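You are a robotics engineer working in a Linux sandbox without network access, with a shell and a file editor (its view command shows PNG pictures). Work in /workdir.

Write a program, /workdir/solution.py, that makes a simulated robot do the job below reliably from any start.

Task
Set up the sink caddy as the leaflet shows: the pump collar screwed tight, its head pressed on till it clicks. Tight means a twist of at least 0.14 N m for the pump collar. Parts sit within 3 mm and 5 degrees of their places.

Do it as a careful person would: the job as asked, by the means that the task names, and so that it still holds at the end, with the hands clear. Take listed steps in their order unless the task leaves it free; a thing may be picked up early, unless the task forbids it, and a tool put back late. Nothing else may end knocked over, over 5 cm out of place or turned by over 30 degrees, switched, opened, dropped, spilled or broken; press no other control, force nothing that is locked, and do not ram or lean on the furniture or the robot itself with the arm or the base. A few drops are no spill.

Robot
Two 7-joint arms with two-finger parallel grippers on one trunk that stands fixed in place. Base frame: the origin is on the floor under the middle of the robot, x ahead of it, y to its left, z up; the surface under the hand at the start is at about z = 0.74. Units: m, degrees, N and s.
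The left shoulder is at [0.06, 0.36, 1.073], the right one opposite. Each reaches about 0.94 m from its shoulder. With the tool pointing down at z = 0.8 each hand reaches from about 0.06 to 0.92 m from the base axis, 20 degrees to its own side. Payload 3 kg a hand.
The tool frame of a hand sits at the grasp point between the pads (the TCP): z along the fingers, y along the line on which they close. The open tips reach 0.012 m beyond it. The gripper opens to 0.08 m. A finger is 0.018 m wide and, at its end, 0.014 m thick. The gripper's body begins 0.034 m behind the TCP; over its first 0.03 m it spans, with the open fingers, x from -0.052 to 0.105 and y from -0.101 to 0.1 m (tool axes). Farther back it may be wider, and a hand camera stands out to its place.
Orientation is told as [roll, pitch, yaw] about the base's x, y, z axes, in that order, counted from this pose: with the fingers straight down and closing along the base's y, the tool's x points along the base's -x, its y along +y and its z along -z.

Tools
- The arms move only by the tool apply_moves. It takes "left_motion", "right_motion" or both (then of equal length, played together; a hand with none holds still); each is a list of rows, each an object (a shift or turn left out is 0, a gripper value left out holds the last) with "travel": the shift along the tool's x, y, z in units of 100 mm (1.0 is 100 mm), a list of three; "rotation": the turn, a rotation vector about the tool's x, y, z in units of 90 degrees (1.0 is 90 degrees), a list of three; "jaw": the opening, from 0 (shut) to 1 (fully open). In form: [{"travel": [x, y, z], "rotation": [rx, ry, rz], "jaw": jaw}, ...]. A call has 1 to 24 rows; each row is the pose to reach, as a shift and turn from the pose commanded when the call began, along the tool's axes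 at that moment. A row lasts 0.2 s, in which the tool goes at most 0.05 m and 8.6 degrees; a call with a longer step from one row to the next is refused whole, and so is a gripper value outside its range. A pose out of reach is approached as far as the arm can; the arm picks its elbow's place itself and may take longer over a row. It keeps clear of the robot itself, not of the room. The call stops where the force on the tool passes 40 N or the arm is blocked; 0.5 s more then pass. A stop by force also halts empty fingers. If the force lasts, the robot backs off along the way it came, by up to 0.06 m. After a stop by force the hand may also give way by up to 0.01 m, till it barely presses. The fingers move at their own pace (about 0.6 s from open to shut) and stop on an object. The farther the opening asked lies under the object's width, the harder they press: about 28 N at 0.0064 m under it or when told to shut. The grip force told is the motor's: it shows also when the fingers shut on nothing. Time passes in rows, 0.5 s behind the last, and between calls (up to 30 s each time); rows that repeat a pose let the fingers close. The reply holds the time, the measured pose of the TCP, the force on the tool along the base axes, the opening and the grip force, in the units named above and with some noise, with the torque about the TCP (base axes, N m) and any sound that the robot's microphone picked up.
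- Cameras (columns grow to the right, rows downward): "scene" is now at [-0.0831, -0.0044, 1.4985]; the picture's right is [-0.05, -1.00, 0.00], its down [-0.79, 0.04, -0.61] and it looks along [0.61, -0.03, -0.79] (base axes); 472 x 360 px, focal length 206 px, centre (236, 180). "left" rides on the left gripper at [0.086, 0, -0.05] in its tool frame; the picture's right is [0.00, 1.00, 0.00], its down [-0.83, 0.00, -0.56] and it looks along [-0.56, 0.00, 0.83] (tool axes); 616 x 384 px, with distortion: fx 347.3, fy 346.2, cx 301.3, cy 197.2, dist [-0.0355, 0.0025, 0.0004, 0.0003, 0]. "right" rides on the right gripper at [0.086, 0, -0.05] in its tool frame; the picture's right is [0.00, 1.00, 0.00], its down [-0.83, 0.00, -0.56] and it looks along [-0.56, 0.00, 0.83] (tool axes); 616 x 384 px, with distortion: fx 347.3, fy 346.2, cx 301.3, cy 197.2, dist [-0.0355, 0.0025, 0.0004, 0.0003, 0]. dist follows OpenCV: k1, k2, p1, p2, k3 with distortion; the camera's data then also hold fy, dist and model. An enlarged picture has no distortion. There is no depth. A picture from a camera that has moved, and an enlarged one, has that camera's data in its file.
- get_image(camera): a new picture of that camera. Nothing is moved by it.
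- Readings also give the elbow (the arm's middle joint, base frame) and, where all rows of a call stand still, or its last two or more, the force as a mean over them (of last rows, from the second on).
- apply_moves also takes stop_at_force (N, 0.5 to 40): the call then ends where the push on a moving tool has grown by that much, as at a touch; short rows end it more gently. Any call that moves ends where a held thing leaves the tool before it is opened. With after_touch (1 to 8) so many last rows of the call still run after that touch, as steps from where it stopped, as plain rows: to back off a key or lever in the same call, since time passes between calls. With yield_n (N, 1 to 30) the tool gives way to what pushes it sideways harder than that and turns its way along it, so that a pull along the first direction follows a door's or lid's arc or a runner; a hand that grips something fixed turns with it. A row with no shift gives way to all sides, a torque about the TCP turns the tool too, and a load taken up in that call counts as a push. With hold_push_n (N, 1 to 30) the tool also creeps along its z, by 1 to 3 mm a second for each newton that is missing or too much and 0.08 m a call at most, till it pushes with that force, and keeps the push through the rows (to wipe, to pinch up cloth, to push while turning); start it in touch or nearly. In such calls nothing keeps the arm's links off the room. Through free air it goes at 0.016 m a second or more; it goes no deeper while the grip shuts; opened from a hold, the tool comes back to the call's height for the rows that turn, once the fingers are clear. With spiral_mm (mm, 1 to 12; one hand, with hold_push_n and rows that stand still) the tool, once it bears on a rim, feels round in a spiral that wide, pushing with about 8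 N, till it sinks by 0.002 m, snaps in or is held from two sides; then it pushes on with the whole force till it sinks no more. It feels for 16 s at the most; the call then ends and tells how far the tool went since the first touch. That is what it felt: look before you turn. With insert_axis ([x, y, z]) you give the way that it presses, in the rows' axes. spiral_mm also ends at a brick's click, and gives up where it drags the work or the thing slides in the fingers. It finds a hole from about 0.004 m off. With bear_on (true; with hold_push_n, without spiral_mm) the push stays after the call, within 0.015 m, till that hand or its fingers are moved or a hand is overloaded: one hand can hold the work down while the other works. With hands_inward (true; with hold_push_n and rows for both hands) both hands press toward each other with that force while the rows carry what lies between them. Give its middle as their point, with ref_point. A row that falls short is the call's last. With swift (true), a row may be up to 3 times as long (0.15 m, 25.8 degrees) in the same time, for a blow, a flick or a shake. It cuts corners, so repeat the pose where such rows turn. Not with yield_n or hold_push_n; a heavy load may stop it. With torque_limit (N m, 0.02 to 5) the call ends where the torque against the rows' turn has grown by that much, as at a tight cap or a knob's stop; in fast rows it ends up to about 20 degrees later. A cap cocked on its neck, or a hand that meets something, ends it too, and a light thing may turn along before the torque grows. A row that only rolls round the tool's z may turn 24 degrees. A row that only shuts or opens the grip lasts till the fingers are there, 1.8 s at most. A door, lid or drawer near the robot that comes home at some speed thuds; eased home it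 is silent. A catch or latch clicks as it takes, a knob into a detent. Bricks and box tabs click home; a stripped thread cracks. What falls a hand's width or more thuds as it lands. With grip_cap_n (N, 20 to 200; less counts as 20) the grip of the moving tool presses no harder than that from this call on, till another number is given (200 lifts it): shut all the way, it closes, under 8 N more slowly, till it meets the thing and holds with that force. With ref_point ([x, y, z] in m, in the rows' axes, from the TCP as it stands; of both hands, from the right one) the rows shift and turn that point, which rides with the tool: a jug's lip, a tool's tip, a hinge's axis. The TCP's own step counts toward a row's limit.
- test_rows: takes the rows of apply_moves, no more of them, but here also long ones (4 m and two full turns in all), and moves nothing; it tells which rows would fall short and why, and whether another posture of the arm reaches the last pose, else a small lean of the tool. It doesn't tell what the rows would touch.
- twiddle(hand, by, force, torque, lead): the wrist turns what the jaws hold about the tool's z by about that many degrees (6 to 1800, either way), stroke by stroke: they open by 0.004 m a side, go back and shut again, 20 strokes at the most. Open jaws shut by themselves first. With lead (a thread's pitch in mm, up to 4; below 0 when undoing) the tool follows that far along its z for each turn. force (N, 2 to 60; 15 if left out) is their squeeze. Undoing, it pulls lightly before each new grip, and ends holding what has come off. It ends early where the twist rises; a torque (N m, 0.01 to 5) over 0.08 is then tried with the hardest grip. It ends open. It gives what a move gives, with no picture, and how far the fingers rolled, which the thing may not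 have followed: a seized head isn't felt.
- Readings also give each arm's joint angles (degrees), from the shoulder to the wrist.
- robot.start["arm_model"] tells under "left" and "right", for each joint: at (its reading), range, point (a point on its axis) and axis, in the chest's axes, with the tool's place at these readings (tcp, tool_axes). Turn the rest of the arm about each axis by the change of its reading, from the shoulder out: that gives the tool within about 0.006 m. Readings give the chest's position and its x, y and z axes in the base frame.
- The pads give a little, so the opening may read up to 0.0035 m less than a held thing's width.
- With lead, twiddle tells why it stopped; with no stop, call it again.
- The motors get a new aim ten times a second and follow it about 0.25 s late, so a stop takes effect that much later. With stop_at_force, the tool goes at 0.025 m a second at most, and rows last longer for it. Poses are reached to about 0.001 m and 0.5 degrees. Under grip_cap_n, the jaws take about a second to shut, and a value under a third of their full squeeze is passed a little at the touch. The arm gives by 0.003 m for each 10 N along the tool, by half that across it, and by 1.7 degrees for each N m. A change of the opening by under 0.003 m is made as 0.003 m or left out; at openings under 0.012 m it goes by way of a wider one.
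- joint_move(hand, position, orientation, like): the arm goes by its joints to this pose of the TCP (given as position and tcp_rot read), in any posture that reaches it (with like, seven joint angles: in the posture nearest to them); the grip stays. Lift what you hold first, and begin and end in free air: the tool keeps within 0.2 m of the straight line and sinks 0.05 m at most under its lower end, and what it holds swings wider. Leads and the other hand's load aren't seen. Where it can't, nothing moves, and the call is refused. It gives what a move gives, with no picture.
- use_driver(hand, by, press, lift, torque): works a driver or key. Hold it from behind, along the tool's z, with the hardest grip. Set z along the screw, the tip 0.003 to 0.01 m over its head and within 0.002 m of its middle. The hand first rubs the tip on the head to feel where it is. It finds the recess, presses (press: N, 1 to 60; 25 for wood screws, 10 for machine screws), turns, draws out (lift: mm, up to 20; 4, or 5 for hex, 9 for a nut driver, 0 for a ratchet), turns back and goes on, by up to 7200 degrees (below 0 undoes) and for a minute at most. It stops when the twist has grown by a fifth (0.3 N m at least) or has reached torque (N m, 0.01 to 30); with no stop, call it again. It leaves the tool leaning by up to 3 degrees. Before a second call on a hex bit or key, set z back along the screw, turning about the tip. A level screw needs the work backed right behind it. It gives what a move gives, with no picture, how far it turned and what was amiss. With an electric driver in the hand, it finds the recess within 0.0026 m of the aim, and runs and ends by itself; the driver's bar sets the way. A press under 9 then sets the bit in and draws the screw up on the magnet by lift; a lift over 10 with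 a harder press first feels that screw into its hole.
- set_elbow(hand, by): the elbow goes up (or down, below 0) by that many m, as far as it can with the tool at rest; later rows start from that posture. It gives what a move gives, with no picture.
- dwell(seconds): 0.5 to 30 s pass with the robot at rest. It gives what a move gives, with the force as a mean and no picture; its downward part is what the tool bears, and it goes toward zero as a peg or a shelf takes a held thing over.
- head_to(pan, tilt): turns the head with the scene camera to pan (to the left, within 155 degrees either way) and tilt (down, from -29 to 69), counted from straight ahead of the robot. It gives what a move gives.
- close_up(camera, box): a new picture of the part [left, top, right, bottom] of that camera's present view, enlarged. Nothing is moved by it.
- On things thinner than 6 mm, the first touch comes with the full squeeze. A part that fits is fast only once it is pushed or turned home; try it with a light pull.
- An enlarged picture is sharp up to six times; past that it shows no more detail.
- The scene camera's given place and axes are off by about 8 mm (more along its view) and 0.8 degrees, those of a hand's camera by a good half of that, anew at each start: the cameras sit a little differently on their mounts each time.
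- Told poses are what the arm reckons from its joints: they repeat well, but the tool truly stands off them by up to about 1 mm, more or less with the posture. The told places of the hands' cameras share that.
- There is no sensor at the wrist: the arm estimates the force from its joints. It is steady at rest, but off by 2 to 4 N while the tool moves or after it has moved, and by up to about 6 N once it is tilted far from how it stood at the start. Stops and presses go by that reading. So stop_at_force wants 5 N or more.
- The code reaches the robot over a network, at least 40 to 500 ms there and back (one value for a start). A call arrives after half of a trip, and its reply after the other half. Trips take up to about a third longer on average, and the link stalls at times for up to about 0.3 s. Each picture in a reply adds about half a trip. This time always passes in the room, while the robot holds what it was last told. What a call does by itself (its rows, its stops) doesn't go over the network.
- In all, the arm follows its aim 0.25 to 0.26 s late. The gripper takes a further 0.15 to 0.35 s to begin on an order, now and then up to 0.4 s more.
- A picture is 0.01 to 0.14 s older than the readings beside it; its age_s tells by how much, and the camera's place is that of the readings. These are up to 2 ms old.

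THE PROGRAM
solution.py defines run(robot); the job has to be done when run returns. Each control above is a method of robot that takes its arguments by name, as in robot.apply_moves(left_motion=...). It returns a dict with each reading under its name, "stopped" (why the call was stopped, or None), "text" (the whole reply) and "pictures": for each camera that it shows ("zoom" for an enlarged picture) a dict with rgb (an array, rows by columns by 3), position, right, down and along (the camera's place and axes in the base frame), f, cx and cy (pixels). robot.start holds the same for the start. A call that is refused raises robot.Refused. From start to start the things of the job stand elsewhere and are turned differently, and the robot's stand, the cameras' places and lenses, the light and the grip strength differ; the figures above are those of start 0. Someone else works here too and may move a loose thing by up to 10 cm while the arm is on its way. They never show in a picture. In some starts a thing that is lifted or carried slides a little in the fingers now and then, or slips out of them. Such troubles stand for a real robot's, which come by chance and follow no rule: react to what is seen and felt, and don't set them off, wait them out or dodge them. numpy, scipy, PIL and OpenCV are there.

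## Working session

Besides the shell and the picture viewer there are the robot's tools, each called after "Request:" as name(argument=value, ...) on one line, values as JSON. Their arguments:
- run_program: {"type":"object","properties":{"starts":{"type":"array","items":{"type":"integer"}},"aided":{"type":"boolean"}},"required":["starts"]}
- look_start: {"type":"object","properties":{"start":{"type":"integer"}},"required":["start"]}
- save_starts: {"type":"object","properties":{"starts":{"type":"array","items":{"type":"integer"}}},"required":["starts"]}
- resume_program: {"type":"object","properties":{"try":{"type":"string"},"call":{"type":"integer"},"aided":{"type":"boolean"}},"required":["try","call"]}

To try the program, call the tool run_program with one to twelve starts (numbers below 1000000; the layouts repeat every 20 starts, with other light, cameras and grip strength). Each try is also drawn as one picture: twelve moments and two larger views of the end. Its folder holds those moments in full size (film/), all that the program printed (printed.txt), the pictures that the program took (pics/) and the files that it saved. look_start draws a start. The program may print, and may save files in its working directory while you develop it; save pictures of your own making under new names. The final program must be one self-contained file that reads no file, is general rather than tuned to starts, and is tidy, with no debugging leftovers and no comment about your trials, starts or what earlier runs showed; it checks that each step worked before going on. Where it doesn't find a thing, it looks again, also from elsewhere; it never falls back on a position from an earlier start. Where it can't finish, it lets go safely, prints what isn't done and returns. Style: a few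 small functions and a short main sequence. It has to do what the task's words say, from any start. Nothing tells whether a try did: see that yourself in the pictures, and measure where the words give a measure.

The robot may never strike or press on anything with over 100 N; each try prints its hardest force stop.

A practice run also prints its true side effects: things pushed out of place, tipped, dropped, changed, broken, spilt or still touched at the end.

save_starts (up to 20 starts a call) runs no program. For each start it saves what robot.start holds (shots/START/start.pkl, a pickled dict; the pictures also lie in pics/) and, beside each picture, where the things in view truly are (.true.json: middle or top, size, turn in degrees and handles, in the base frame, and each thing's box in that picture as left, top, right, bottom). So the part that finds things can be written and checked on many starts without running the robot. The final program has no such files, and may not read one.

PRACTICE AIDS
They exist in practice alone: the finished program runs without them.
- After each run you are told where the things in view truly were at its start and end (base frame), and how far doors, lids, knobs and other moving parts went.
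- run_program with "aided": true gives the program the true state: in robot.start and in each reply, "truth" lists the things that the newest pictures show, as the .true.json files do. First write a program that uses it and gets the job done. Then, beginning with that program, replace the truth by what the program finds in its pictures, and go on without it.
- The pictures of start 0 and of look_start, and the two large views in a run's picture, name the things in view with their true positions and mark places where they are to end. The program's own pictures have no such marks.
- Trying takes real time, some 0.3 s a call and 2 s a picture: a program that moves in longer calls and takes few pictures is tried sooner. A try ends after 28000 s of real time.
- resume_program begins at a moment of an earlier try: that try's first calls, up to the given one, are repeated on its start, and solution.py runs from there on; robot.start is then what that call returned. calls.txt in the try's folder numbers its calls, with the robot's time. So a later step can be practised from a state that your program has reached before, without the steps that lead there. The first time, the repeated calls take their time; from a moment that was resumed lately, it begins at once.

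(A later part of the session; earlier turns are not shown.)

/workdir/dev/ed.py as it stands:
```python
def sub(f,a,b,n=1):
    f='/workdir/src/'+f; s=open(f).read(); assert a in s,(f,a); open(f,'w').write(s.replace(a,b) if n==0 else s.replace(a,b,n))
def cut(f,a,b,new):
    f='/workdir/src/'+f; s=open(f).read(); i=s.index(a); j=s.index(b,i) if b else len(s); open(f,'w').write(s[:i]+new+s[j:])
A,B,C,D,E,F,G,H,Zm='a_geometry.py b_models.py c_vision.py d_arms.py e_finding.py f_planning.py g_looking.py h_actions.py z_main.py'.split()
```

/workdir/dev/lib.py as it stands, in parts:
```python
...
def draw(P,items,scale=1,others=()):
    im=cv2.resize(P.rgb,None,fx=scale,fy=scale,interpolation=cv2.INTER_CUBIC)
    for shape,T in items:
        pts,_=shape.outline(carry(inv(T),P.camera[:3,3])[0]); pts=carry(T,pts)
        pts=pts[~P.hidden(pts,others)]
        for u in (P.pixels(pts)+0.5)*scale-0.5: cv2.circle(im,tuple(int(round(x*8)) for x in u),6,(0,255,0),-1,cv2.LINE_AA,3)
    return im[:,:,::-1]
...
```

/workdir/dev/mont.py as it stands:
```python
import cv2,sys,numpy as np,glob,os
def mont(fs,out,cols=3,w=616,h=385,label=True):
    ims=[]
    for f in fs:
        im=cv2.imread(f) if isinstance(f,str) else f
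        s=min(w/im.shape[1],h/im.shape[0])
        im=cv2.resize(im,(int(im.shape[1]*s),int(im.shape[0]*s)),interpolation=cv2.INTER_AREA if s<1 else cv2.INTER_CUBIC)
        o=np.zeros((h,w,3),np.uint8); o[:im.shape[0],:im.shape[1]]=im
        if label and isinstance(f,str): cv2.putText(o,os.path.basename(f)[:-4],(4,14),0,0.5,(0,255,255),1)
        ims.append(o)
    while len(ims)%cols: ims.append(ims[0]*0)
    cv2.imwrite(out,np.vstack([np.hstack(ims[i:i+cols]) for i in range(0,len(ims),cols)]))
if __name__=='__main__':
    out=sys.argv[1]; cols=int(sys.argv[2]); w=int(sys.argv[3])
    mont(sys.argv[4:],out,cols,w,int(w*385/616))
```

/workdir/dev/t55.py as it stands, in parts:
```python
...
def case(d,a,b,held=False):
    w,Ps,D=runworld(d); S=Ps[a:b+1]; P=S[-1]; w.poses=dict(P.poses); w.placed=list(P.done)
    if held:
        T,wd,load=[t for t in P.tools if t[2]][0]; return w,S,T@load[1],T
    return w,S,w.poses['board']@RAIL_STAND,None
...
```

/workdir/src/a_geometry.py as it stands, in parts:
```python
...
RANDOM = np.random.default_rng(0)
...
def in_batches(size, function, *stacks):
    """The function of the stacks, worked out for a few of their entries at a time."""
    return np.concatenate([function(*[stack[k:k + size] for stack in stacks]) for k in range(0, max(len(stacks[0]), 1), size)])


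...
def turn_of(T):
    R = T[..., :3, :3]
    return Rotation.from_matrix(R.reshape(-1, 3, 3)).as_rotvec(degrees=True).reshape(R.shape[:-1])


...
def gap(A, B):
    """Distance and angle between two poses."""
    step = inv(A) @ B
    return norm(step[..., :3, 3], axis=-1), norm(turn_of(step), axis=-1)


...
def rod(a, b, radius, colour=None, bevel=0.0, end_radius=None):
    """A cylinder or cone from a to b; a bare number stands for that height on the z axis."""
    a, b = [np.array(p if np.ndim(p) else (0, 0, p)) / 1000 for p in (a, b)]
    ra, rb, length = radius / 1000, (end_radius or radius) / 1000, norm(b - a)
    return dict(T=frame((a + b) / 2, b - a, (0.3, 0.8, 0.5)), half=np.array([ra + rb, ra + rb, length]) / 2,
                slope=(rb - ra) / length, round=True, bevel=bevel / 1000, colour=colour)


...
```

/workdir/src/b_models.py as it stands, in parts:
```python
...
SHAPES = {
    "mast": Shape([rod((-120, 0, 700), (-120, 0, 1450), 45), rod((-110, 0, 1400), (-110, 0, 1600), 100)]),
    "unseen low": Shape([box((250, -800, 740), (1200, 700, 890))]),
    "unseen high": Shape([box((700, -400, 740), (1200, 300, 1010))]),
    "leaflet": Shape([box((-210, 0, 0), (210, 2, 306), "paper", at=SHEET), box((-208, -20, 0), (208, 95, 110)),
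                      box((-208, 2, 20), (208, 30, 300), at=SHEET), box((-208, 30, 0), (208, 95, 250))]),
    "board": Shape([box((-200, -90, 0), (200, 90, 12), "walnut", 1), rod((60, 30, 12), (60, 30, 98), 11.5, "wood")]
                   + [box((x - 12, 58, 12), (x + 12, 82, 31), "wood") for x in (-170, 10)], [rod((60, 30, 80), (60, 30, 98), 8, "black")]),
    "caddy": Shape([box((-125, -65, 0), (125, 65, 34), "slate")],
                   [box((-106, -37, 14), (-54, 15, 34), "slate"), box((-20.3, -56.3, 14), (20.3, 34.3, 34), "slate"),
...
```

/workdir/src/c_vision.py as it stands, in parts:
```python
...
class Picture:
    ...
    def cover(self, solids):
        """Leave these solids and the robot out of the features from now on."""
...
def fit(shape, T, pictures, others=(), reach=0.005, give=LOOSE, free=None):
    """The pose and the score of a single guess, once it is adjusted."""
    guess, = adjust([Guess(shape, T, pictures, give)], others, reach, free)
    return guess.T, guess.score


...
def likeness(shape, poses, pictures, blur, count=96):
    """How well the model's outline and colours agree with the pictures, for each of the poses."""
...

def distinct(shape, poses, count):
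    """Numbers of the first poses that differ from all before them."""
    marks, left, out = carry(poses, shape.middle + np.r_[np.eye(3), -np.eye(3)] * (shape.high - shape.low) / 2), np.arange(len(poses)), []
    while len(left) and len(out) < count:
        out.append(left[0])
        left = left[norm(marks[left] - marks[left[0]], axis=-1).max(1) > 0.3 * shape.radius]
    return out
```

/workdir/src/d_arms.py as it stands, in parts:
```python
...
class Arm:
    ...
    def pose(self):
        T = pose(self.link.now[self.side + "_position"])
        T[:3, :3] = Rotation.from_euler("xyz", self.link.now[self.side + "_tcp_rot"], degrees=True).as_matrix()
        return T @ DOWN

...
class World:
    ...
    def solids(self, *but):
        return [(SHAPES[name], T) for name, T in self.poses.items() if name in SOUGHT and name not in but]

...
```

```bash
cd /workdir; p(){ awk -v a=$2 -v b=$3 '{n=substr($2,2)+0; if(n>=a&&n<=b)print}' runs/025_start$1/log.txt | cut -c1-190 | sed -e 's/, /,/g'; }; p 50 935 950; echo; p 58 777 792; echo; p 50 1048 1063; echo; p 50 368 382;
```

```text
1875.2 #935     joint r 0   p [0.3002,-0.4997,1.1503] F [-0.1,-0.3,-0.1] w 0.0434 0.0  
1875.2 #935 PLAN rail left w 8 tilt 0/0 insert  2s
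1879.1 #936     apply l 1 jaw  p [0.3001,0.3802,1.1797] F [0.6,-0.4,0.7] w 0.0208 0.1  
1881.9 #937     joint l 0   p [0.6054,0.3294,0.9572] F [-1.1,-0.2,0.3] w 0.0208 0.0  
1883.1 #939   fit rail 305-305 0.56 d [-0.3,-0.0,0.0] [-0.2,0.3,0.1] at [0.6046,0.33,0.822] lean 0.3
1884.6 #940     apply l 2   p [0.6051,0.3311,0.9373] F [-0.4,0.2,2.2] w 0.0208 0.1  
1887.3 #941     apply l 2  {'stop_at_force': 8} p [0.6045,0.3299,0.8874] F [-1.5,0.6,2.0] w 0.0208 0.0  
1888.8 #942     apply l 1 jaw  p [0.6044,0.33,0.8874] F [-1.5,0.8,2.1] w 0.007 26.9  
1891.9 #944     apply l 5   p [0.6048,0.3301,0.9532] F [-0.6,0.4,-1.5] w 0.0 20.4  the held thing left the tool 
1893.6 #945 TROUBLE the rail slipped out of the fingers
1893.6 #945 STOCK ['rail']
1896.5 #946     joint l 0   p [0.3001,0.38,1.1798] F [-0.2,0.9,0.1] w 0.0 20.7  
1901.7 #947     joint l 0   p [0.5472,0.4107,1.0768] F [-0.7,0.8,1.3] w 0.0 20.7  
1908.4 #950     joint l 0   p [0.4669,0.3995,1.0842] F [-2.0,0.4,1.2] w 0.0 20.9  

1289.2 #777     joint r 0   p [0.2998,-0.5004,1.1501] F [-0.7,0.3,-1.6] w 0.0434 0.0  
1289.2 #777 PLAN rail right w 8 tilt 15/15 insert  2s
1292.5 #778     apply r 1 jaw  p [0.2998,-0.5004,1.15] F [-0.6,0.0,-1.8] w 0.0213 0.1  
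1295.0 #779     joint r 0   p [0.6474,-0.2676,1.1834] F [-1.1,0.6,-2.4] w 0.0213 0.0  
1297.3 #780     joint r 0   p [0.654,0.2131,0.9539] F [2.2,0.1,-2.0] w 0.0213 0.0  
1298.4 #782   fit rail 263-263 0.70 d [0.1,0.4,-0.0] [-0.4,-0.0,-0.0] at [0.6549,0.2316,0.8215] lean 0.4
1300.4 #783     apply r 2   p [0.655,0.2198,0.9352] F [0.4,-0.9,-1.4] w 0.0213 0.1  
1303.0 #784     apply r 2  {'stop_at_force': 8} p [0.6547,0.2321,0.8874] F [0.0,0.1,-1.3] w 0.0213 0.2  
1304.1 #785     apply r 1 jaw  p [0.6548,0.232,0.8873] F [-0.2,-0.2,-1.4] w 0.007 31.0  
1307.3 #787     apply r 5   p [0.654,0.2315,0.961] F [1.0,1.4,-1.1] w 0.0 21.8  the held thing left the tool 
1308.9 #788 TROUBLE the rail slipped out of the fingers
1308.9 #788 STOCK ['rail']
1312.2 #789     joint r 0   p [0.6752,-0.2511,1.2081] F [0.6,1.3,-0.9] w 0.0 21.8  
1314.8 #790     joint r 0   p [0.3,-0.4998,1.15] F [0.0,0.8,-1.4] w 0.0 22.4  
1319.6 #791     joint l 0   p [0.5941,0.3151,1.0732] F [0.4,-0.3,-1.3] w 0.0428 0.0  

2154.8 #1048     joint l 0   p [0.3,0.3799,1.1803] F [0.6,1.6,0.6] w 0.0 21.3  
2154.8 #1048 STOCK done
2154.8 #1048 PLAN rail left w 8 tilt 2/0 insert  2s
2157.9 #1049     apply l 1 jaw  p [0.3003,0.3799,1.1802] F [0.5,1.6,0.1] w 0.0211 0.1  
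2160.8 #1050     joint l 0   p [0.5972,0.331,0.9658] F [-0.7,0.4,-0.2] w 0.0211 0.1  
2162.0 #1052   fit rail 338-338 0.39 d [0.2,0.3,-0.0] [0.1,0.4,-0.0] at [0.6024,0.331,0.8306] lean 1.8
2162.0 #1052   fit rail 338-338 0.20 d [0.2,-0.2,0.0] [0.1,-1.6,1.0] at [0.5381,0.3258,0.7644] lean 88.1
2162.0 #1052   fit rail 338-338 0.27 d [0.6,-0.2,0.1] [-0.3,0.5,0.1] at [0.6655,0.3202,0.7798] lean 96.1
2162.0 #1052   fit rail 338-338 0.26 d [-0.0,-0.4,0.1] [-1.1,0.4,0.5] at [0.6651,0.339,0.7763] lean 77.8
2162.0 #1052   fit rail 338-338 0.50 d [0.2,0.0,0.0] [0.1,1.8,-0.1] at [0.6026,0.3311,0.8306] lean 0.2
2162.0 #1052   fit rail 338-338 0.50 d [0.1,-0.1,-0.0] [0.0,0.0,-0.0] at [0.6027,0.3309,0.8306] lean 0.0
2162.0 #1052   find rail 0.27 [0.6655,0.3202,0.7798] lean 96
2164.3 #1053     apply l 2   p [0.5984,0.331,0.9459] F [1.0,-1.1,1.7] w 0.0211 0.0  
2167.0 #1054     apply l 2  {'stop_at_force': 8} p [0.6,0.3311,0.8959] F [-0.9,0.6,1.8] w 0.0211 0.0  
2168.3 #1055     apply l 1 jaw  p [0.6,0.3311,0.896] F [-0.6,0.6,1.7] w 0.0068 26.4  
2171.7 #1057     apply l 5   p [0.6005,0.331,0.9715] F [-1.0,1.3,-0.5] w 0.0068 26.6  
2172.8 #1059   fit rail 339-339 0.49 d [0.1,-0.2,-1.0] [-2.9,0.2,0.5] at [0.6029,0.3306,0.9047] lean 3.2
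2172.8 #1059   fit rail 339-339 0.65 d [0.1,0.2,-0.6] [0.6,0.4,0.7] at [0.6035,0.3399,0.8875] lean 6.9
2172.8 #1059   fit rail 339-339 0.38 d [-0.1,0.3,-0.1] [-1.3,0.2,0.6] at [0.6039,0.3112,0.8676] lean 2.0
2175.6 #1060     joint l 0   p [0.6514,0.0328,0.9666] F [-2.2,-3.6,0.6] w 0.0 21.0  the held thing left the tool {'heard': 'thud'}
2177.2 #1061 TROUBLE the rail slipped out of the fingers
2177.2 #1061 STOCK ['rail']
2179.5 #1062     joint l 0   p [0.5213,0.2639,1.1628] F [2.3,-0.4,-1.6] w 0.0 20.9  
2181.7 #1063     joint l 0   p [0.2995,0.3805,1.1801] F [0.4,-0.3,0.8] w 0.0 21.0  

 772.0 #368     joint r 0   p [0.2998,-0.4997,1.1498] F [-1.0,0.1,0.5] w 0.0463 0.0  
 772.0 #368 PLAN head left w 25 tilt 0/0 insert  7s
 780.7 #369     apply l 1 jaw  p [0.3002,0.3801,1.1799] F [-0.5,1.2,0.3] w 0.0377 0.0  
 782.8 #370     joint l 0   p [0.4501,0.2533,1.0463] F [1.3,0.3,0.5] w 0.0377 0.1  
 784.7 #371     joint l 0   p [0.4317,0.0802,0.8354] F [0.1,0.3,-0.2] w 0.0377 0.0  
 785.9 #374   fit head 130-130 0.77 d [-0.4,-0.0,0.1] [-0.4,-0.1,1.7] at [0.4276,0.0928,0.7511] lean 0.4
 787.6 #375     apply l 2   p [0.4315,0.0806,0.8159] F [-1.0,0.7,0.8] w 0.0377 0.0  
 790.3 #376     apply l 2  {'stop_at_force': 8} p [0.4321,0.0805,0.7665] F [-0.4,0.5,1.3] w 0.0377 0.2  
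 791.6 #377     apply l 1 jaw  p [0.4321,0.0805,0.7665] F [-0.4,0.4,1.2] w 0.0234 26.7  
 794.8 #379     apply l 5   p [0.4065,0.0911,0.8338] F [-0.8,0.1,0.6] w 0.0 20.9  the held thing left the tool 
 796.5 #380 TROUBLE the head slipped out of the fingers
 796.5 #380 STOCK ['head']
 798.4 #381     joint l 0   p [0.4399,0.2556,1.0379] F [0.3,1.4,0.5] w 0.0 21.3  
 800.4 #382     joint l 0   p [0.3001,0.3803,1.1799] F [1.5,0.9,-0.7] w 0.0 21.1  
```

```bash
cd /workdir; python3 dev/mont.py m.png 3 520 runs/025_start58/o299.jpg runs/025_start58/o300.jpg runs/025_start58/o301.jpg runs/025_start58/o302.jpg runs/025_start58/o303.jpg runs/025_start58/o312.jpg; p(){ awk -v a=$2 -v b=$3 '{n=substr($2,2)+0; if(n>=a&&n<=b)print}' runs/025_start$1/log.txt | grep -E "fit rail|find|SURE|TROU" | cut -c1-130 | sed -e 's/, /,/g'; }; p 58 788 846 | head -40
```

```text
1308.9 #788 TROUBLE the rail slipped out of the fingers
1380.3 #825   fit rail 264-273 0.25 d [1.3,0.5,-1.2] [1.2,1.5,0.5] at [0.579,0.2602,0.7554] lean 88.9
1380.3 #825   fit rail 264-273 0.12 d [-0.5,-0.2,0.2] [1.7,-0.7,-0.0] at [0.5702,0.2017,0.7636] lean 84.0
1380.3 #825   fit rail 264-273 0.09 d [-0.0,0.8,0.2] [-0.1,-1.9,-0.6] at [0.6746,0.2461,0.776] lean 73.0
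1380.3 #825   fit rail 264-273 0.10 d [0.5,0.2,0.2] [-0.7,-0.3,-0.2] at [0.6707,-0.2265,0.8249] lean 0.8
1380.3 #825   fit rail 264-273 0.11 d [-0.3,-0.3,0.0] [-0.0,-0.0,0.1] at [0.6704,-0.2268,0.8249] lean 0.0
1380.3 #825   fit rail 264-273 0.10 d [0.6,-0.5,-0.0] [0.6,1.9,0.0] at [0.6736,-0.227,0.8247] lean 4.2
1380.3 #825   fit rail 264-273 0.06 d [0.1,-0.8,-0.0] [0.7,-0.6,0.2] at [0.6676,-0.2276,0.8247] lean 2.9
1380.3 #825   fit rail 264-273 0.10 d [2.6,0.8,0.0] [-0.0,0.0,-0.2] at [0.6702,-0.2268,0.8247] lean 0.0
1380.3 #825   fit rail 264-273 0.23 d [-0.4,1.4,-0.0] [-1.0,1.2,-0.5] at [0.6543,0.2322,0.8224] lean 1.6
1380.3 #825   fit rail 264-273 0.20 d [0.0,-0.2,0.0] [0.0,0.0,0.2] at [0.6543,0.2319,0.8224] lean 0.0
1380.3 #825   find rail 0.20 [0.6543,0.2319,0.8224] lean 0
1380.3 #825 SURE rail
1403.0 #832   fit rail 274-276 0.29 d [-0.3,-1.5,0.6] [-0.1,0.5,1.6] at [0.654,0.2305,0.823] lean 0.6
1403.0 #832   fit rail 274-276 0.28 d [-0.0,0.1,-0.0] [-0.0,-0.0,-0.2] at [0.654,0.2306,0.823] lean 0.0
1403.0 #832   fit rail 264-276 0.10 d [0.2,-1.8,0.1] [0.4,-0.2,-0.2] at [0.9161,0.1817,0.7591] lean 96.5
1403.0 #832   fit rail 264-276 0.23 d [1.8,0.3,-2.0] [3.0,1.0,-0.7] at [0.5792,0.2592,0.7542] lean 87.2
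1403.0 #832   fit rail 264-276 0.14 d [1.2,0.1,-1.1] [-3.6,1.2,0.1] at [0.5789,0.2131,0.7603] lean 78.6
1403.0 #832   fit rail 264-276 0.23 d [1.0,0.4,1.5] [-0.7,-0.7,-0.3] at [0.655,0.231,0.8245] lean 1.0
1403.0 #832   fit rail 264-276 0.25 d [0.5,-0.2,0.2] [0.0,0.0,-0.5] at [0.6555,0.2307,0.8247] lean 0.0
1403.0 #832   find rail 0.25 [0.6555,0.2307,0.8247] lean 0
1422.1 #839   fit rail 277-279 0.29 d [-1.2,-0.6,0.4] [-0.3,0.3,0.9] at [0.6544,0.2301,0.8251] lean 0.4
1422.1 #839   fit rail 277-279 0.29 d [-0.1,-0.1,-0.0] [-0.0,0.0,-0.1] at [0.6543,0.2301,0.8251] lean 0.0
1422.1 #839   fit rail 264-279 0.15 d [0.1,-0.4,-0.6] [-0.1,0.6,0.3] at [0.5961,0.2278,0.7765] lean 83.0
1422.1 #839   fit rail 264-279 0.17 d [0.9,0.1,-1.4] [-0.3,-1.4,0.3] at [0.5781,0.1972,0.7618] lean 89.0
1422.1 #839   fit rail 264-279 0.11 d [0.4,0.3,-0.3] [0.7,-0.2,-0.4] at [0.6355,0.23,0.8025] lean 64.8
1422.1 #839   fit rail 264-279 0.25 d [0.7,0.5,1.5] [-0.6,-0.2,-0.1] at [0.655,0.2306,0.8265] lean 0.6
1422.1 #839   fit rail 264-279 0.25 d [-0.0,0.0,0.1] [-0.0,-0.0,0.0] at [0.6549,0.2306,0.8266] lean 0.0
1422.1 #839   find rail 0.25 [0.6549,0.2306,0.8266] lean 0
1446.7 #845   fit rail 280-282 0.34 d [2.0,0.6,0.3] [1.2,2.4,0.1] at [0.6569,0.2313,0.827] lean 2.6
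1446.7 #845   fit rail 280-282 0.28 d [1.3,-0.2,0.1] [-0.0,0.0,0.7] at [0.6582,0.2311,0.827] lean 0.0
1446.7 #845   fit rail 264-282 0.18 d [0.5,-0.4,-1.5] [-1.6,-0.0,0.1] at [0.5802,0.2092,0.7604] lean 88.3
1446.7 #845   fit rail 264-282 0.11 d [-0.8,-0.2,-0.6] [-0.5,0.2,-0.0] at [0.6095,0.2284,0.7625] lean 90.4
1446.7 #845   fit rail 264-282 0.09 d [0.2,0.2,-0.0] [0.2,0.9,1.3] at [0.7678,0.3297,0.7646] lean 91.5
1446.7 #845   fit rail 264-282 0.31 d [-0.2,-0.7,0.4] [-0.2,-0.4,-0.2] at [0.6567,0.2306,0.8273] lean 2.2
1446.7 #845   fit rail 264-282 0.27 d [0.7,0.2,0.2] [0.0,-0.0,0.7] at [0.6574,0.2308,0.8275] lean 0.0
1446.7 #845   find rail 0.31 [0.6567,0.2306,0.8273] lean 2
1446.7 #845 TROUBLE the rail was not found
1469.3 #846 TROUBLE the rail was not found
```

View /workdir/m.png

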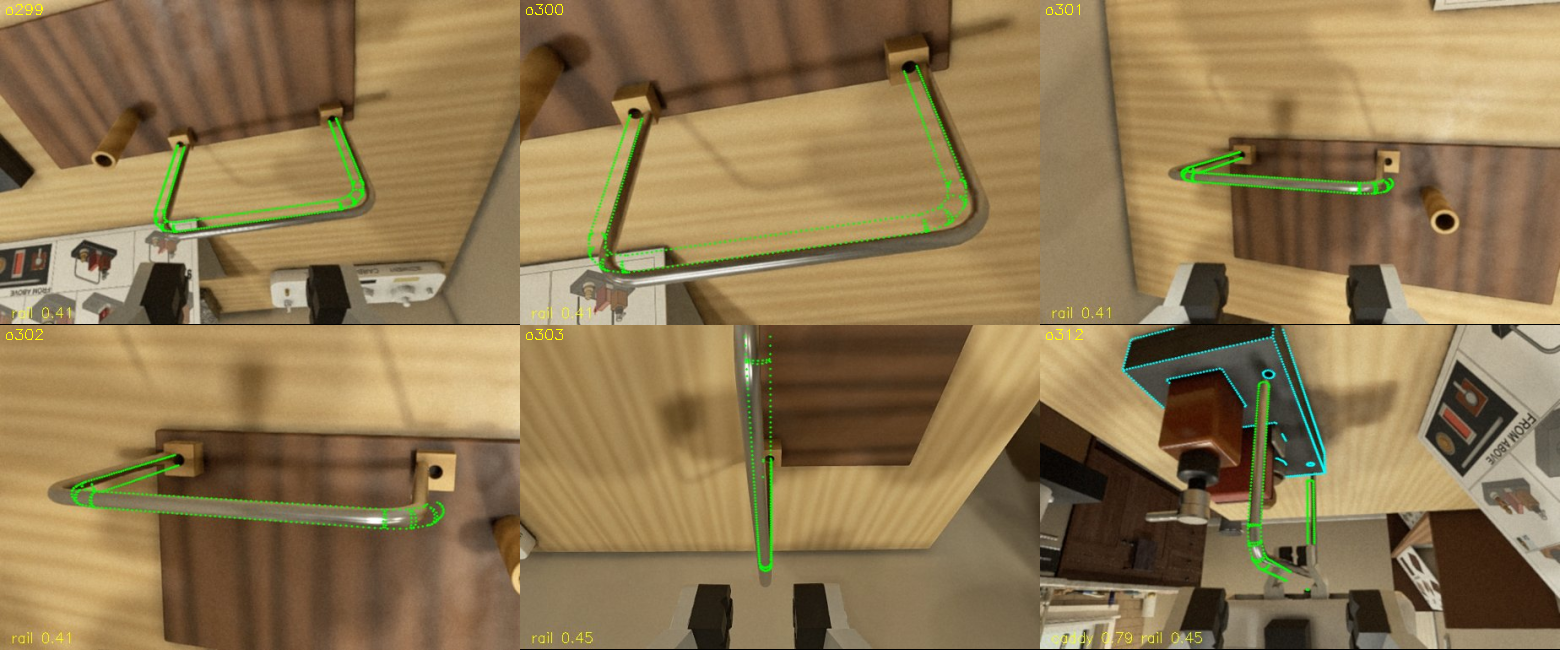

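```bash
cd /workdir/dev; cp -r ../src ../bak/src7; export OPENBLAS_NUM_THREADS=1; cat > p17.py <<'E'
from ed import *
sub(B,'''for x in (-170, 10)], [rod((60, 30, 80), (60, 30, 98), 8, "black")]),''','''for x in (-170, 10)],
                   [rod((60, 30, 80), (60, 30, 98), 8, "black")] + [rod((x, 70, 12), (x, 70, 31), 4.6, "black") for x in (-170, 10)]),''')
sub(C,'''def distinct(shape''','''def search_near(shape, T, pictures, pivot, low, high, count):
    """The best two distinct poses that T takes if it is shifted along and turned about the pivot's axes within these bounds."""
    def poses_of(shifts):
        return pivot @ pose(shifts[:, :3], shifts[:, 3:]) @ inv(pivot) @ T

    blur, shifts = min(shape.radius / 14, 0.004), RANDOM.uniform(low, high, (count, 6))
    shifts = shifts[np.argsort(-in_batches(4000, lambda some: likeness(shape, poses_of(some), pictures, blur, 48), shifts))[:40]]
    for size in blur * np.geomspace(1, 0.2, 6):
        steps = RANDOM.normal(size=(len(shifts), 30, 6)) * size * np.repeat([1, np.degrees(1) / shape.radius], 3)
        tries = np.clip(shifts[:, None] + steps * (np.arange(30) > 0)[:, None], low, high)
        scores = likeness(shape, poses_of(tries.reshape(-1, 6)), pictures, size).reshape(len(shifts), -1)
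        order = np.argsort(-scores.max(1))[:max(8, int(0.7 * len(shifts)))]
        shifts = tries[order, scores.argmax(1)[order]]
    return poses_of(shifts)[distinct(shape, poses_of(shifts), 2)]


def distinct(shape''')
E
python3 p17.py; cat > t57.py <<'E'
from t55 import *
R=SHAPES['rail']
ims=[]
for d,a,b,h in eval(sys.argv[1]):
    w,S,T,tool=case('025_start%d'%d,a,b,h); t=time.time()
    for P in S: P.cover(w.solids('rail'))
    for rep in range(3):
        if h: Ts=search_near(R,T,S,tool,(-.024,0,-.015,-8,-48,0),(.024,0,.04,8,48,0),20000)
        else: sp=np.array([.02,.015,.015,8,8,6]); Ts=search_near(R,T,S,T@pose(R.middle)@pose(0.009*Z),-sp+[0,0,.009,0,0,0],sp+[0,0,.009,0,0,0],6000)
        U=Ts[0]
        for reach in (0.004,0.002):
            V,s=fit(R,U,S,w.solids('rail'),reach,(0.004,0.004,0.002,6,6,6),free=()); dd=inv(T@pose(R.middle))@V@pose(R.middle)
            print(d,a,b,'like %.3f %.3f score %.2f'%(*likeness(R,np.array([U,V]),S,0.001),s),np.round(1000*dd[:3,3],1),np.round(turn_of(dd),1),'moved %.1f'%(1000*gap(U,V)[0]),end=' | ' if reach>0.003 else '\n')
    ims+=[draw(P,[(R,V)],1,w.solids('rail')) for P in S[-2:]]
    print('   %.1fs'%((time.time()-t)/3))
mont(ims,'../m.png',4,400) if 0 else [cv2.imwrite('/tmp/i%02d.jpg'%k,i) for k,i in enumerate(ims)]
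E
rm -f /tmp/i??.jpg; python3 t57.py "[(58,264,273,0),(58,274,276,0),(58,299,302,0),(50,306,315,0),(50,316,318,0),(55,408,413,0),(58,305,309,1),(58,310,317,1)]" | sed -e 's/  */ /g'; python3 mont.py ../m.png 4 400 /tmp/i??.jpg
```

```text
58 264 273 like 0.817 0.787 score 0.46 [-7.2 3.7 18. ] [ 0.3 -0.4 0.1] moved 2.4 | 58 264 273 like 0.817 0.794 score 0.46 [-7.6 3.9 17.9] [ 0.4 -0.2 0.2] moved 2.0
58 264 273 like 0.813 0.787 score 0.46 [-7.2 3.7 18. ] [ 0.3 -0.4 0.1] moved 2.3 | 58 264 273 like 0.813 0.788 score 0.46 [-7.2 3.7 18. ] [ 0.3 -0.3 0.1] moved 2.3
58 264 273 like 0.813 0.787 score 0.46 [-7.2 3.7 18. ] [ 0.3 -0.4 0.1] moved 2.1 | 58 264 273 like 0.813 0.811 score 0.43 [-8.2 3.2 17.1] [-0.7 0.3 0.5] moved 1.3
 3.1s
58 274 276 like 0.740 0.731 score 0.57 [-8. 2.8 17.8] [ 0.1 -0.3 0.1] moved 2.3 | 58 274 276 like 0.740 0.730 score 0.57 [-8. 2.8 17.8] [ 0.1 -0.3 0.1] moved 2.3
58 274 276 like 0.707 0.719 score 0.53 [-7.8 3.2 19.3] [ 1.1 -0.8 0. ] moved 3.1 | 58 274 276 like 0.707 0.722 score 0.54 [-7.8 3.1 19.2] [ 0.9 -0.8 -0. ] moved 3.2
58 274 276 like 0.728 0.731 score 0.56 [-7.4 3.4 16.3] [-0.1 0. 0.4] moved 5.3 | 58 274 276 like 0.728 0.730 score 0.48 [-7.3 1.9 16. ] [-1.5 0.2 0.5] moved 2.1
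 1.0s
58 299 302 like 0.810 0.742 score 0.51 [-6.4 3.7 16.9] [ 0.4 -0.1 0.2] moved 3.3 | 58 299 302 like 0.810 0.825 score 0.50 [-5.6 4.7 16.9] [ 1.3 -0.1 0.3] moved 1.8
58 299 302 like 0.812 0.742 score 0.51 [-6.4 3.7 16.9] [ 0.4 -0.1 0.2] moved 3.3 | 58 299 302 like 0.812 0.825 score 0.50 [-5.5 4.7 16.9] [ 1.3 -0.1 0.3] moved 1.3
58 299 302 like 0.814 0.742 score 0.51 [-6.4 3.6 16.9] [ 0.4 -0.1 0.2] moved 3.0 | 58 299 302 like 0.814 0.825 score 0.50 [-5.6 4.7 16.9] [ 1.3 -0.1 0.3] moved 1.7
 1.4s
50 306 315 like 0.769 0.771 score 0.52 [ 0.9 -3.3 -0.2] [3.6 0.2 0.1] moved 0.6 | 50 306 315 like 0.769 0.771 score 0.52 [ 0.9 -3.3 -0.2] [3.6 0.2 0.1] moved 0.6
50 306 315 like 0.752 0.771 score 0.52 [ 0.9 -3.3 -0.2] [3.6 0.2 0.1] moved 2.1 | 50 306 315 like 0.752 0.771 score 0.52 [ 0.9 -3.3 -0.2] [3.6 0.2 0.1] moved 2.1
50 306 315 like 0.770 0.771 score 0.52 [ 0.9 -3.3 -0.2] [3.6 0.2 0.1] moved 0.4 | 50 306 315 like 0.770 0.771 score 0.52 [ 0.9 -3.3 -0.2] [3.6 0.2 0.1] moved 0.4
 3.4s
50 316 318 like 0.792 0.775 score 0.59 [ 0.4 -3.6 -0.6] [ 3.3 -0.2 -0.3] moved 1.6 | 50 316 318 like 0.792 0.775 score 0.59 [ 0.4 -3.6 -0.7] [ 3.3 -0.2 -0.3] moved 1.6
50 316 318 like 0.786 0.776 score 0.59 [ 0.4 -3.6 -0.6] [ 3.4 -0.2 -0.3] moved 2.1 | 50 316 318 like 0.786 0.786 score 0.57 [ 0.5 -3.8 -0.1] [ 3.7 -0.1 -0.1] moved 1.5
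50 316 318 like 0.793 0.775 score 0.59 [ 0.4 -3.6 -0.7] [ 3.3 -0.2 -0.3] moved 1.2 | 50 316 318 like 0.793 0.775 score 0.59 [ 0.4 -3.6 -0.7] [ 3.3 -0.2 -0.3] moved 1.2
 1.2s
55 408 413 like 0.832 0.813 score 0.56 [ 0.6 -3.1 -0.5] [3.7 0. 0. ] moved 1.6 | 55 408 413 like 0.832 0.813 score 0.56 [ 0.6 -3.1 -0.5] [3.7 0. 0. ] moved 1.6
55 408 413 like 0.821 0.813 score 0.56 [ 0.6 -3.1 -0.5] [3.7 0. 0. ] moved 2.6 | 55 408 413 like 0.821 0.814 score 0.56 [ 0.6 -3.1 -0.5] [3.7 0. 0. ] moved 2.5
55 408 413 like 0.819 0.813 score 0.56 [ 0.6 -3.1 -0.6] [3.7 0. 0. ] moved 1.8 | 55 408 413 like 0.819 0.813 score 0.56 [ 0.6 -3.1 -0.5] [3.7 0. 0. ] moved 1.8
 2.4s
58 305 309 like 0.635 0.569 score 0.51 [14.2 2.2 3.7] [ 1. 1.5 -0.2] moved 2.3 | 58 305 309 like 0.635 0.588 score 0.46 [15. 2. 3.8] [ 1.2 1.9 -0.3] moved 2.0
58 305 309 like 0.632 0.577 score 0.48 [14.9 2.1 4.2] [ 1. 2.1 -0.2] moved 1.5 | 58 305 309 like 0.632 0.592 score 0.47 [14.4 2.1 4. ] [ 0.9 3.1 -0.2] moved 2.4
58 305 309 like 0.604 0.581 score 0.49 [10.3 2.1 -5.2] [ 0.3 4.2 -0.1] moved 2.5 | 58 305 309 like 0.604 0.584 score 0.48 [ 9.2 2. -5.2] [ 0.3 4.9 -0.1] moved 1.5
 2.0s
58 310 317 like 0.743 0.724 score 0.45 [8.5 1.5 8.7] [0.9 2.5 0.1] moved 2.4 | 58 310 317 like 0.743 0.729 score 0.45 [9.1 1.5 8.8] [0.9 2.7 0.1] moved 2.2
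58 310 317 like 0.744 0.726 score 0.45 [8.7 1.5 8.4] [0.8 2.6 0.1] moved 1.3 | 58 310 317 like 0.744 0.719 score 0.41 [9.7 1.4 7.4] [1. 3.8 0.1] moved 1.5
58 310 317 like 0.744 0.725 score 0.45 [8.8 1.5 8.4] [0.8 2.6 0.1] moved 2.4 | 58 310 317 like 0.744 0.727 score 0.44 [9.6 1.4 8.6] [0.9 2.9 0.1] moved 2.1
 3.6s
```

View /workdir/m.png

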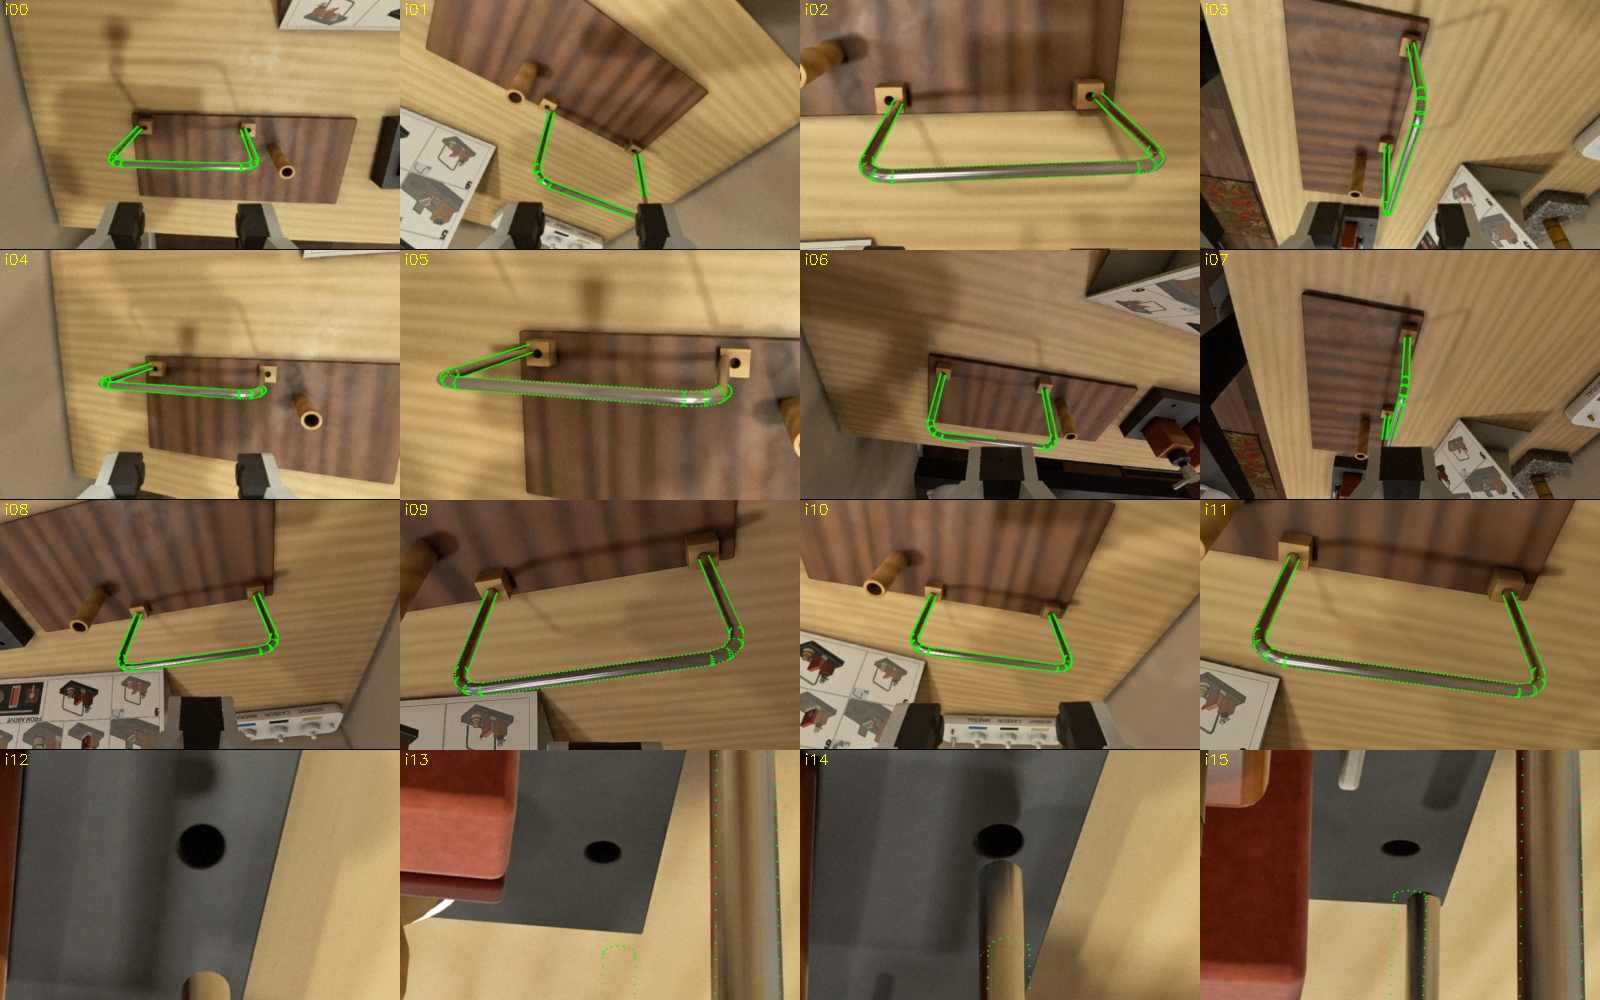

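```bash
cd /workdir/dev; export OPENBLAS_NUM_THREADS=1; cat > t58.py <<'E'
from t55 import *
R=SHAPES['rail']
w,S,T,tool=case('025_start58',310,317,1); print(inv(tool)@T); print([(P.cam,P.zoom,P.data['call']) for P in S])
ims=[]
U=search_near(R,T,S,tool,(-.024,-.004,-.025,-8,-15,-4),(.024,.004,.04,8,15,4),40000)[0]
V,s=fit(R,U,S,w.solids('rail'),0.003,(0.004,0.004,0.002,6,6,6)); print(s,likeness(R,np.array([U,V]),S,0.001),inv(tool)@V)
for k,P in enumerate(S): cv2.imwrite('/tmp/i%02d.jpg'%k,draw(P,[(R,V)],1,w.solids('rail')))
E
rm -f /tmp/i??.jpg; python3 t58.py; python3 mont.py ../m.png 3 520 /tmp/i??.jpg;  p(){ awk -v a=$2 -v b=$3 '{n=substr($2,2)+0; if(n>=a&&n<=b)print}' ../runs/025_start$1/log.txt | grep -E "fit rail|find|SURE|TROU|apply" | cut -c1-150 | sed -e 's/, /,/g'; }; p 58 909 946
```

```text
[[ 0.9697 -0.0234 -0.2433  0.0334]
 [-0.0208 -0.9997  0.0132 -0.0015]
 [-0.2435 -0.0078 -0.9699  0.1315]
 [ 0.      0.      0.      1.    ]]
[('right', False, 931), ('right', True, 932), ('left', False, 935), ('left', True, 936), ('left', True, 937), ('left', False, 940), ('left', True, 941), ('left', True, 942)]
0.4893616223995427 [0.7803 0.7477] [[ 0.9796 -0.0607 -0.1914  0.0208]
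 [-0.0559 -0.998   0.0306 -0.0034]
 [-0.1929 -0.0193 -0.981   0.1184]
 [ 0.      0.      0.      1.    ]]
1636.0 #910   fit rail 303-303 0.44 d [1.0,0.0,-0.0] [0.0,0.3,-1.4] at [0.6556,0.2309,0.831] lean 0.3
1636.0 #910   fit rail 303-303 0.26 d [-0.3,-0.6,0.1] [-0.2,3.7,-1.6] at [0.7434,0.4172,0.7745] lean 77.6
1636.0 #910   fit rail 303-303 0.31 d [0.3,0.2,0.1] [0.7,-2.0,-1.8] at [0.5704,0.4797,0.7493] lean 87.5
1636.0 #910   fit rail 303-303 0.23 d [-0.7,0.1,-0.2] [0.5,-0.3,2.0] at [0.5701,0.4462,0.7608] lean 80.0
1636.0 #910   fit rail 303-303 0.44 d [0.3,-0.3,0.0] [-0.0,-0.2,0.2] at [0.6559,0.2306,0.831] lean 0.1
1636.0 #910   fit rail 303-303 0.45 d [0.1,-0.2,0.0] [-0.0,0.0,0.0] at [0.656,0.2304,0.831] lean 0.0
1636.0 #910   find rail 0.45 [0.656,0.2304,0.831] lean 0
1638.2 #911     apply r 2   p [0.6552,0.2183,0.9439] F [0.2,-0.6,-0.5] w 0.021 0.0  
1640.8 #912     apply r 2  {'stop_at_force': 8} p [0.6553,0.2307,0.8963] F [2.0,0.2,-3.0] w 0.021 0.1  
1642.0 #913     apply r 1 jaw  p [0.6556,0.2306,0.8963] F [1.6,0.0,-3.6] w 0.0073 30.7  
1645.3 #915     apply r 5   p [0.6547,0.2296,0.9711] F [1.3,2.3,-1.6] w 0.0073 30.9  
1646.3 #917   fit rail 304-304 0.44 d [-0.1,0.5,-0.6] [1.0,-0.4,0.9] at [0.6547,0.2305,0.9054] lean 1.1
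1646.3 #917   fit rail 304-304 0.49 d [-0.0,-0.0,-0.3] [0.5,-0.5,0.9] at [0.655,0.2419,0.8843] lean 9.6
1646.3 #917   fit rail 304-304 0.48 d [-0.0,0.0,0.6] [-0.4,-0.1,0.8] at [0.6545,0.2212,0.8804] lean 3.4
1658.3 #927   fit rail 305-309 0.49 d [0.4,-0.3,0.9] [-0.2,-0.5,0.2] at [0.6708,-0.2259,0.8895] lean 1.3
1658.3 #927   fit rail 305-309 0.52 d [0.3,0.7,1.0] [-0.8,0.1,0.3] at [0.6707,-0.2258,0.888] lean 6.6
1666.0 #928     apply r 2  {'stop_at_force': 10} p [0.6704,-0.2263,0.914] F [-0.4,-0.9,-2.3] w 0.007 30.7  
1676.5 #942   fit rail 310-317 0.39 d [0.3,1.4,0.9] [0.7,-0.1,0.7] at [0.6704,-0.2252,0.8496] lean 0.7
1676.5 #942   fit rail 310-317 0.39 d [0.0,-1.2,0.6] [-1.4,1.2,0.3] at [0.6701,-0.2269,0.8456] lean 7.7
1676.5 #942   fit rail 310-317 0.45 d [-0.1,-3.2,0.4] [-0.9,0.5,0.5] at [0.6698,-0.2148,0.8662] lean 3.9
1691.9 #944     apply r 5  {'stop_at_force': 6} p [0.67,-0.2262,0.9055] F [-0.2,0.7,-3.0] w 0.0067 30.8  
1692.9 #945     apply r 3  {'stop_at_force': 6} p [0.6702,-0.2265,0.8941] F [0.4,-0.8,-1.3] w 0.0 23.8  the held thing left the tool 
1694.5 #946 TROUBLE the rail slipped out of the fingers
```

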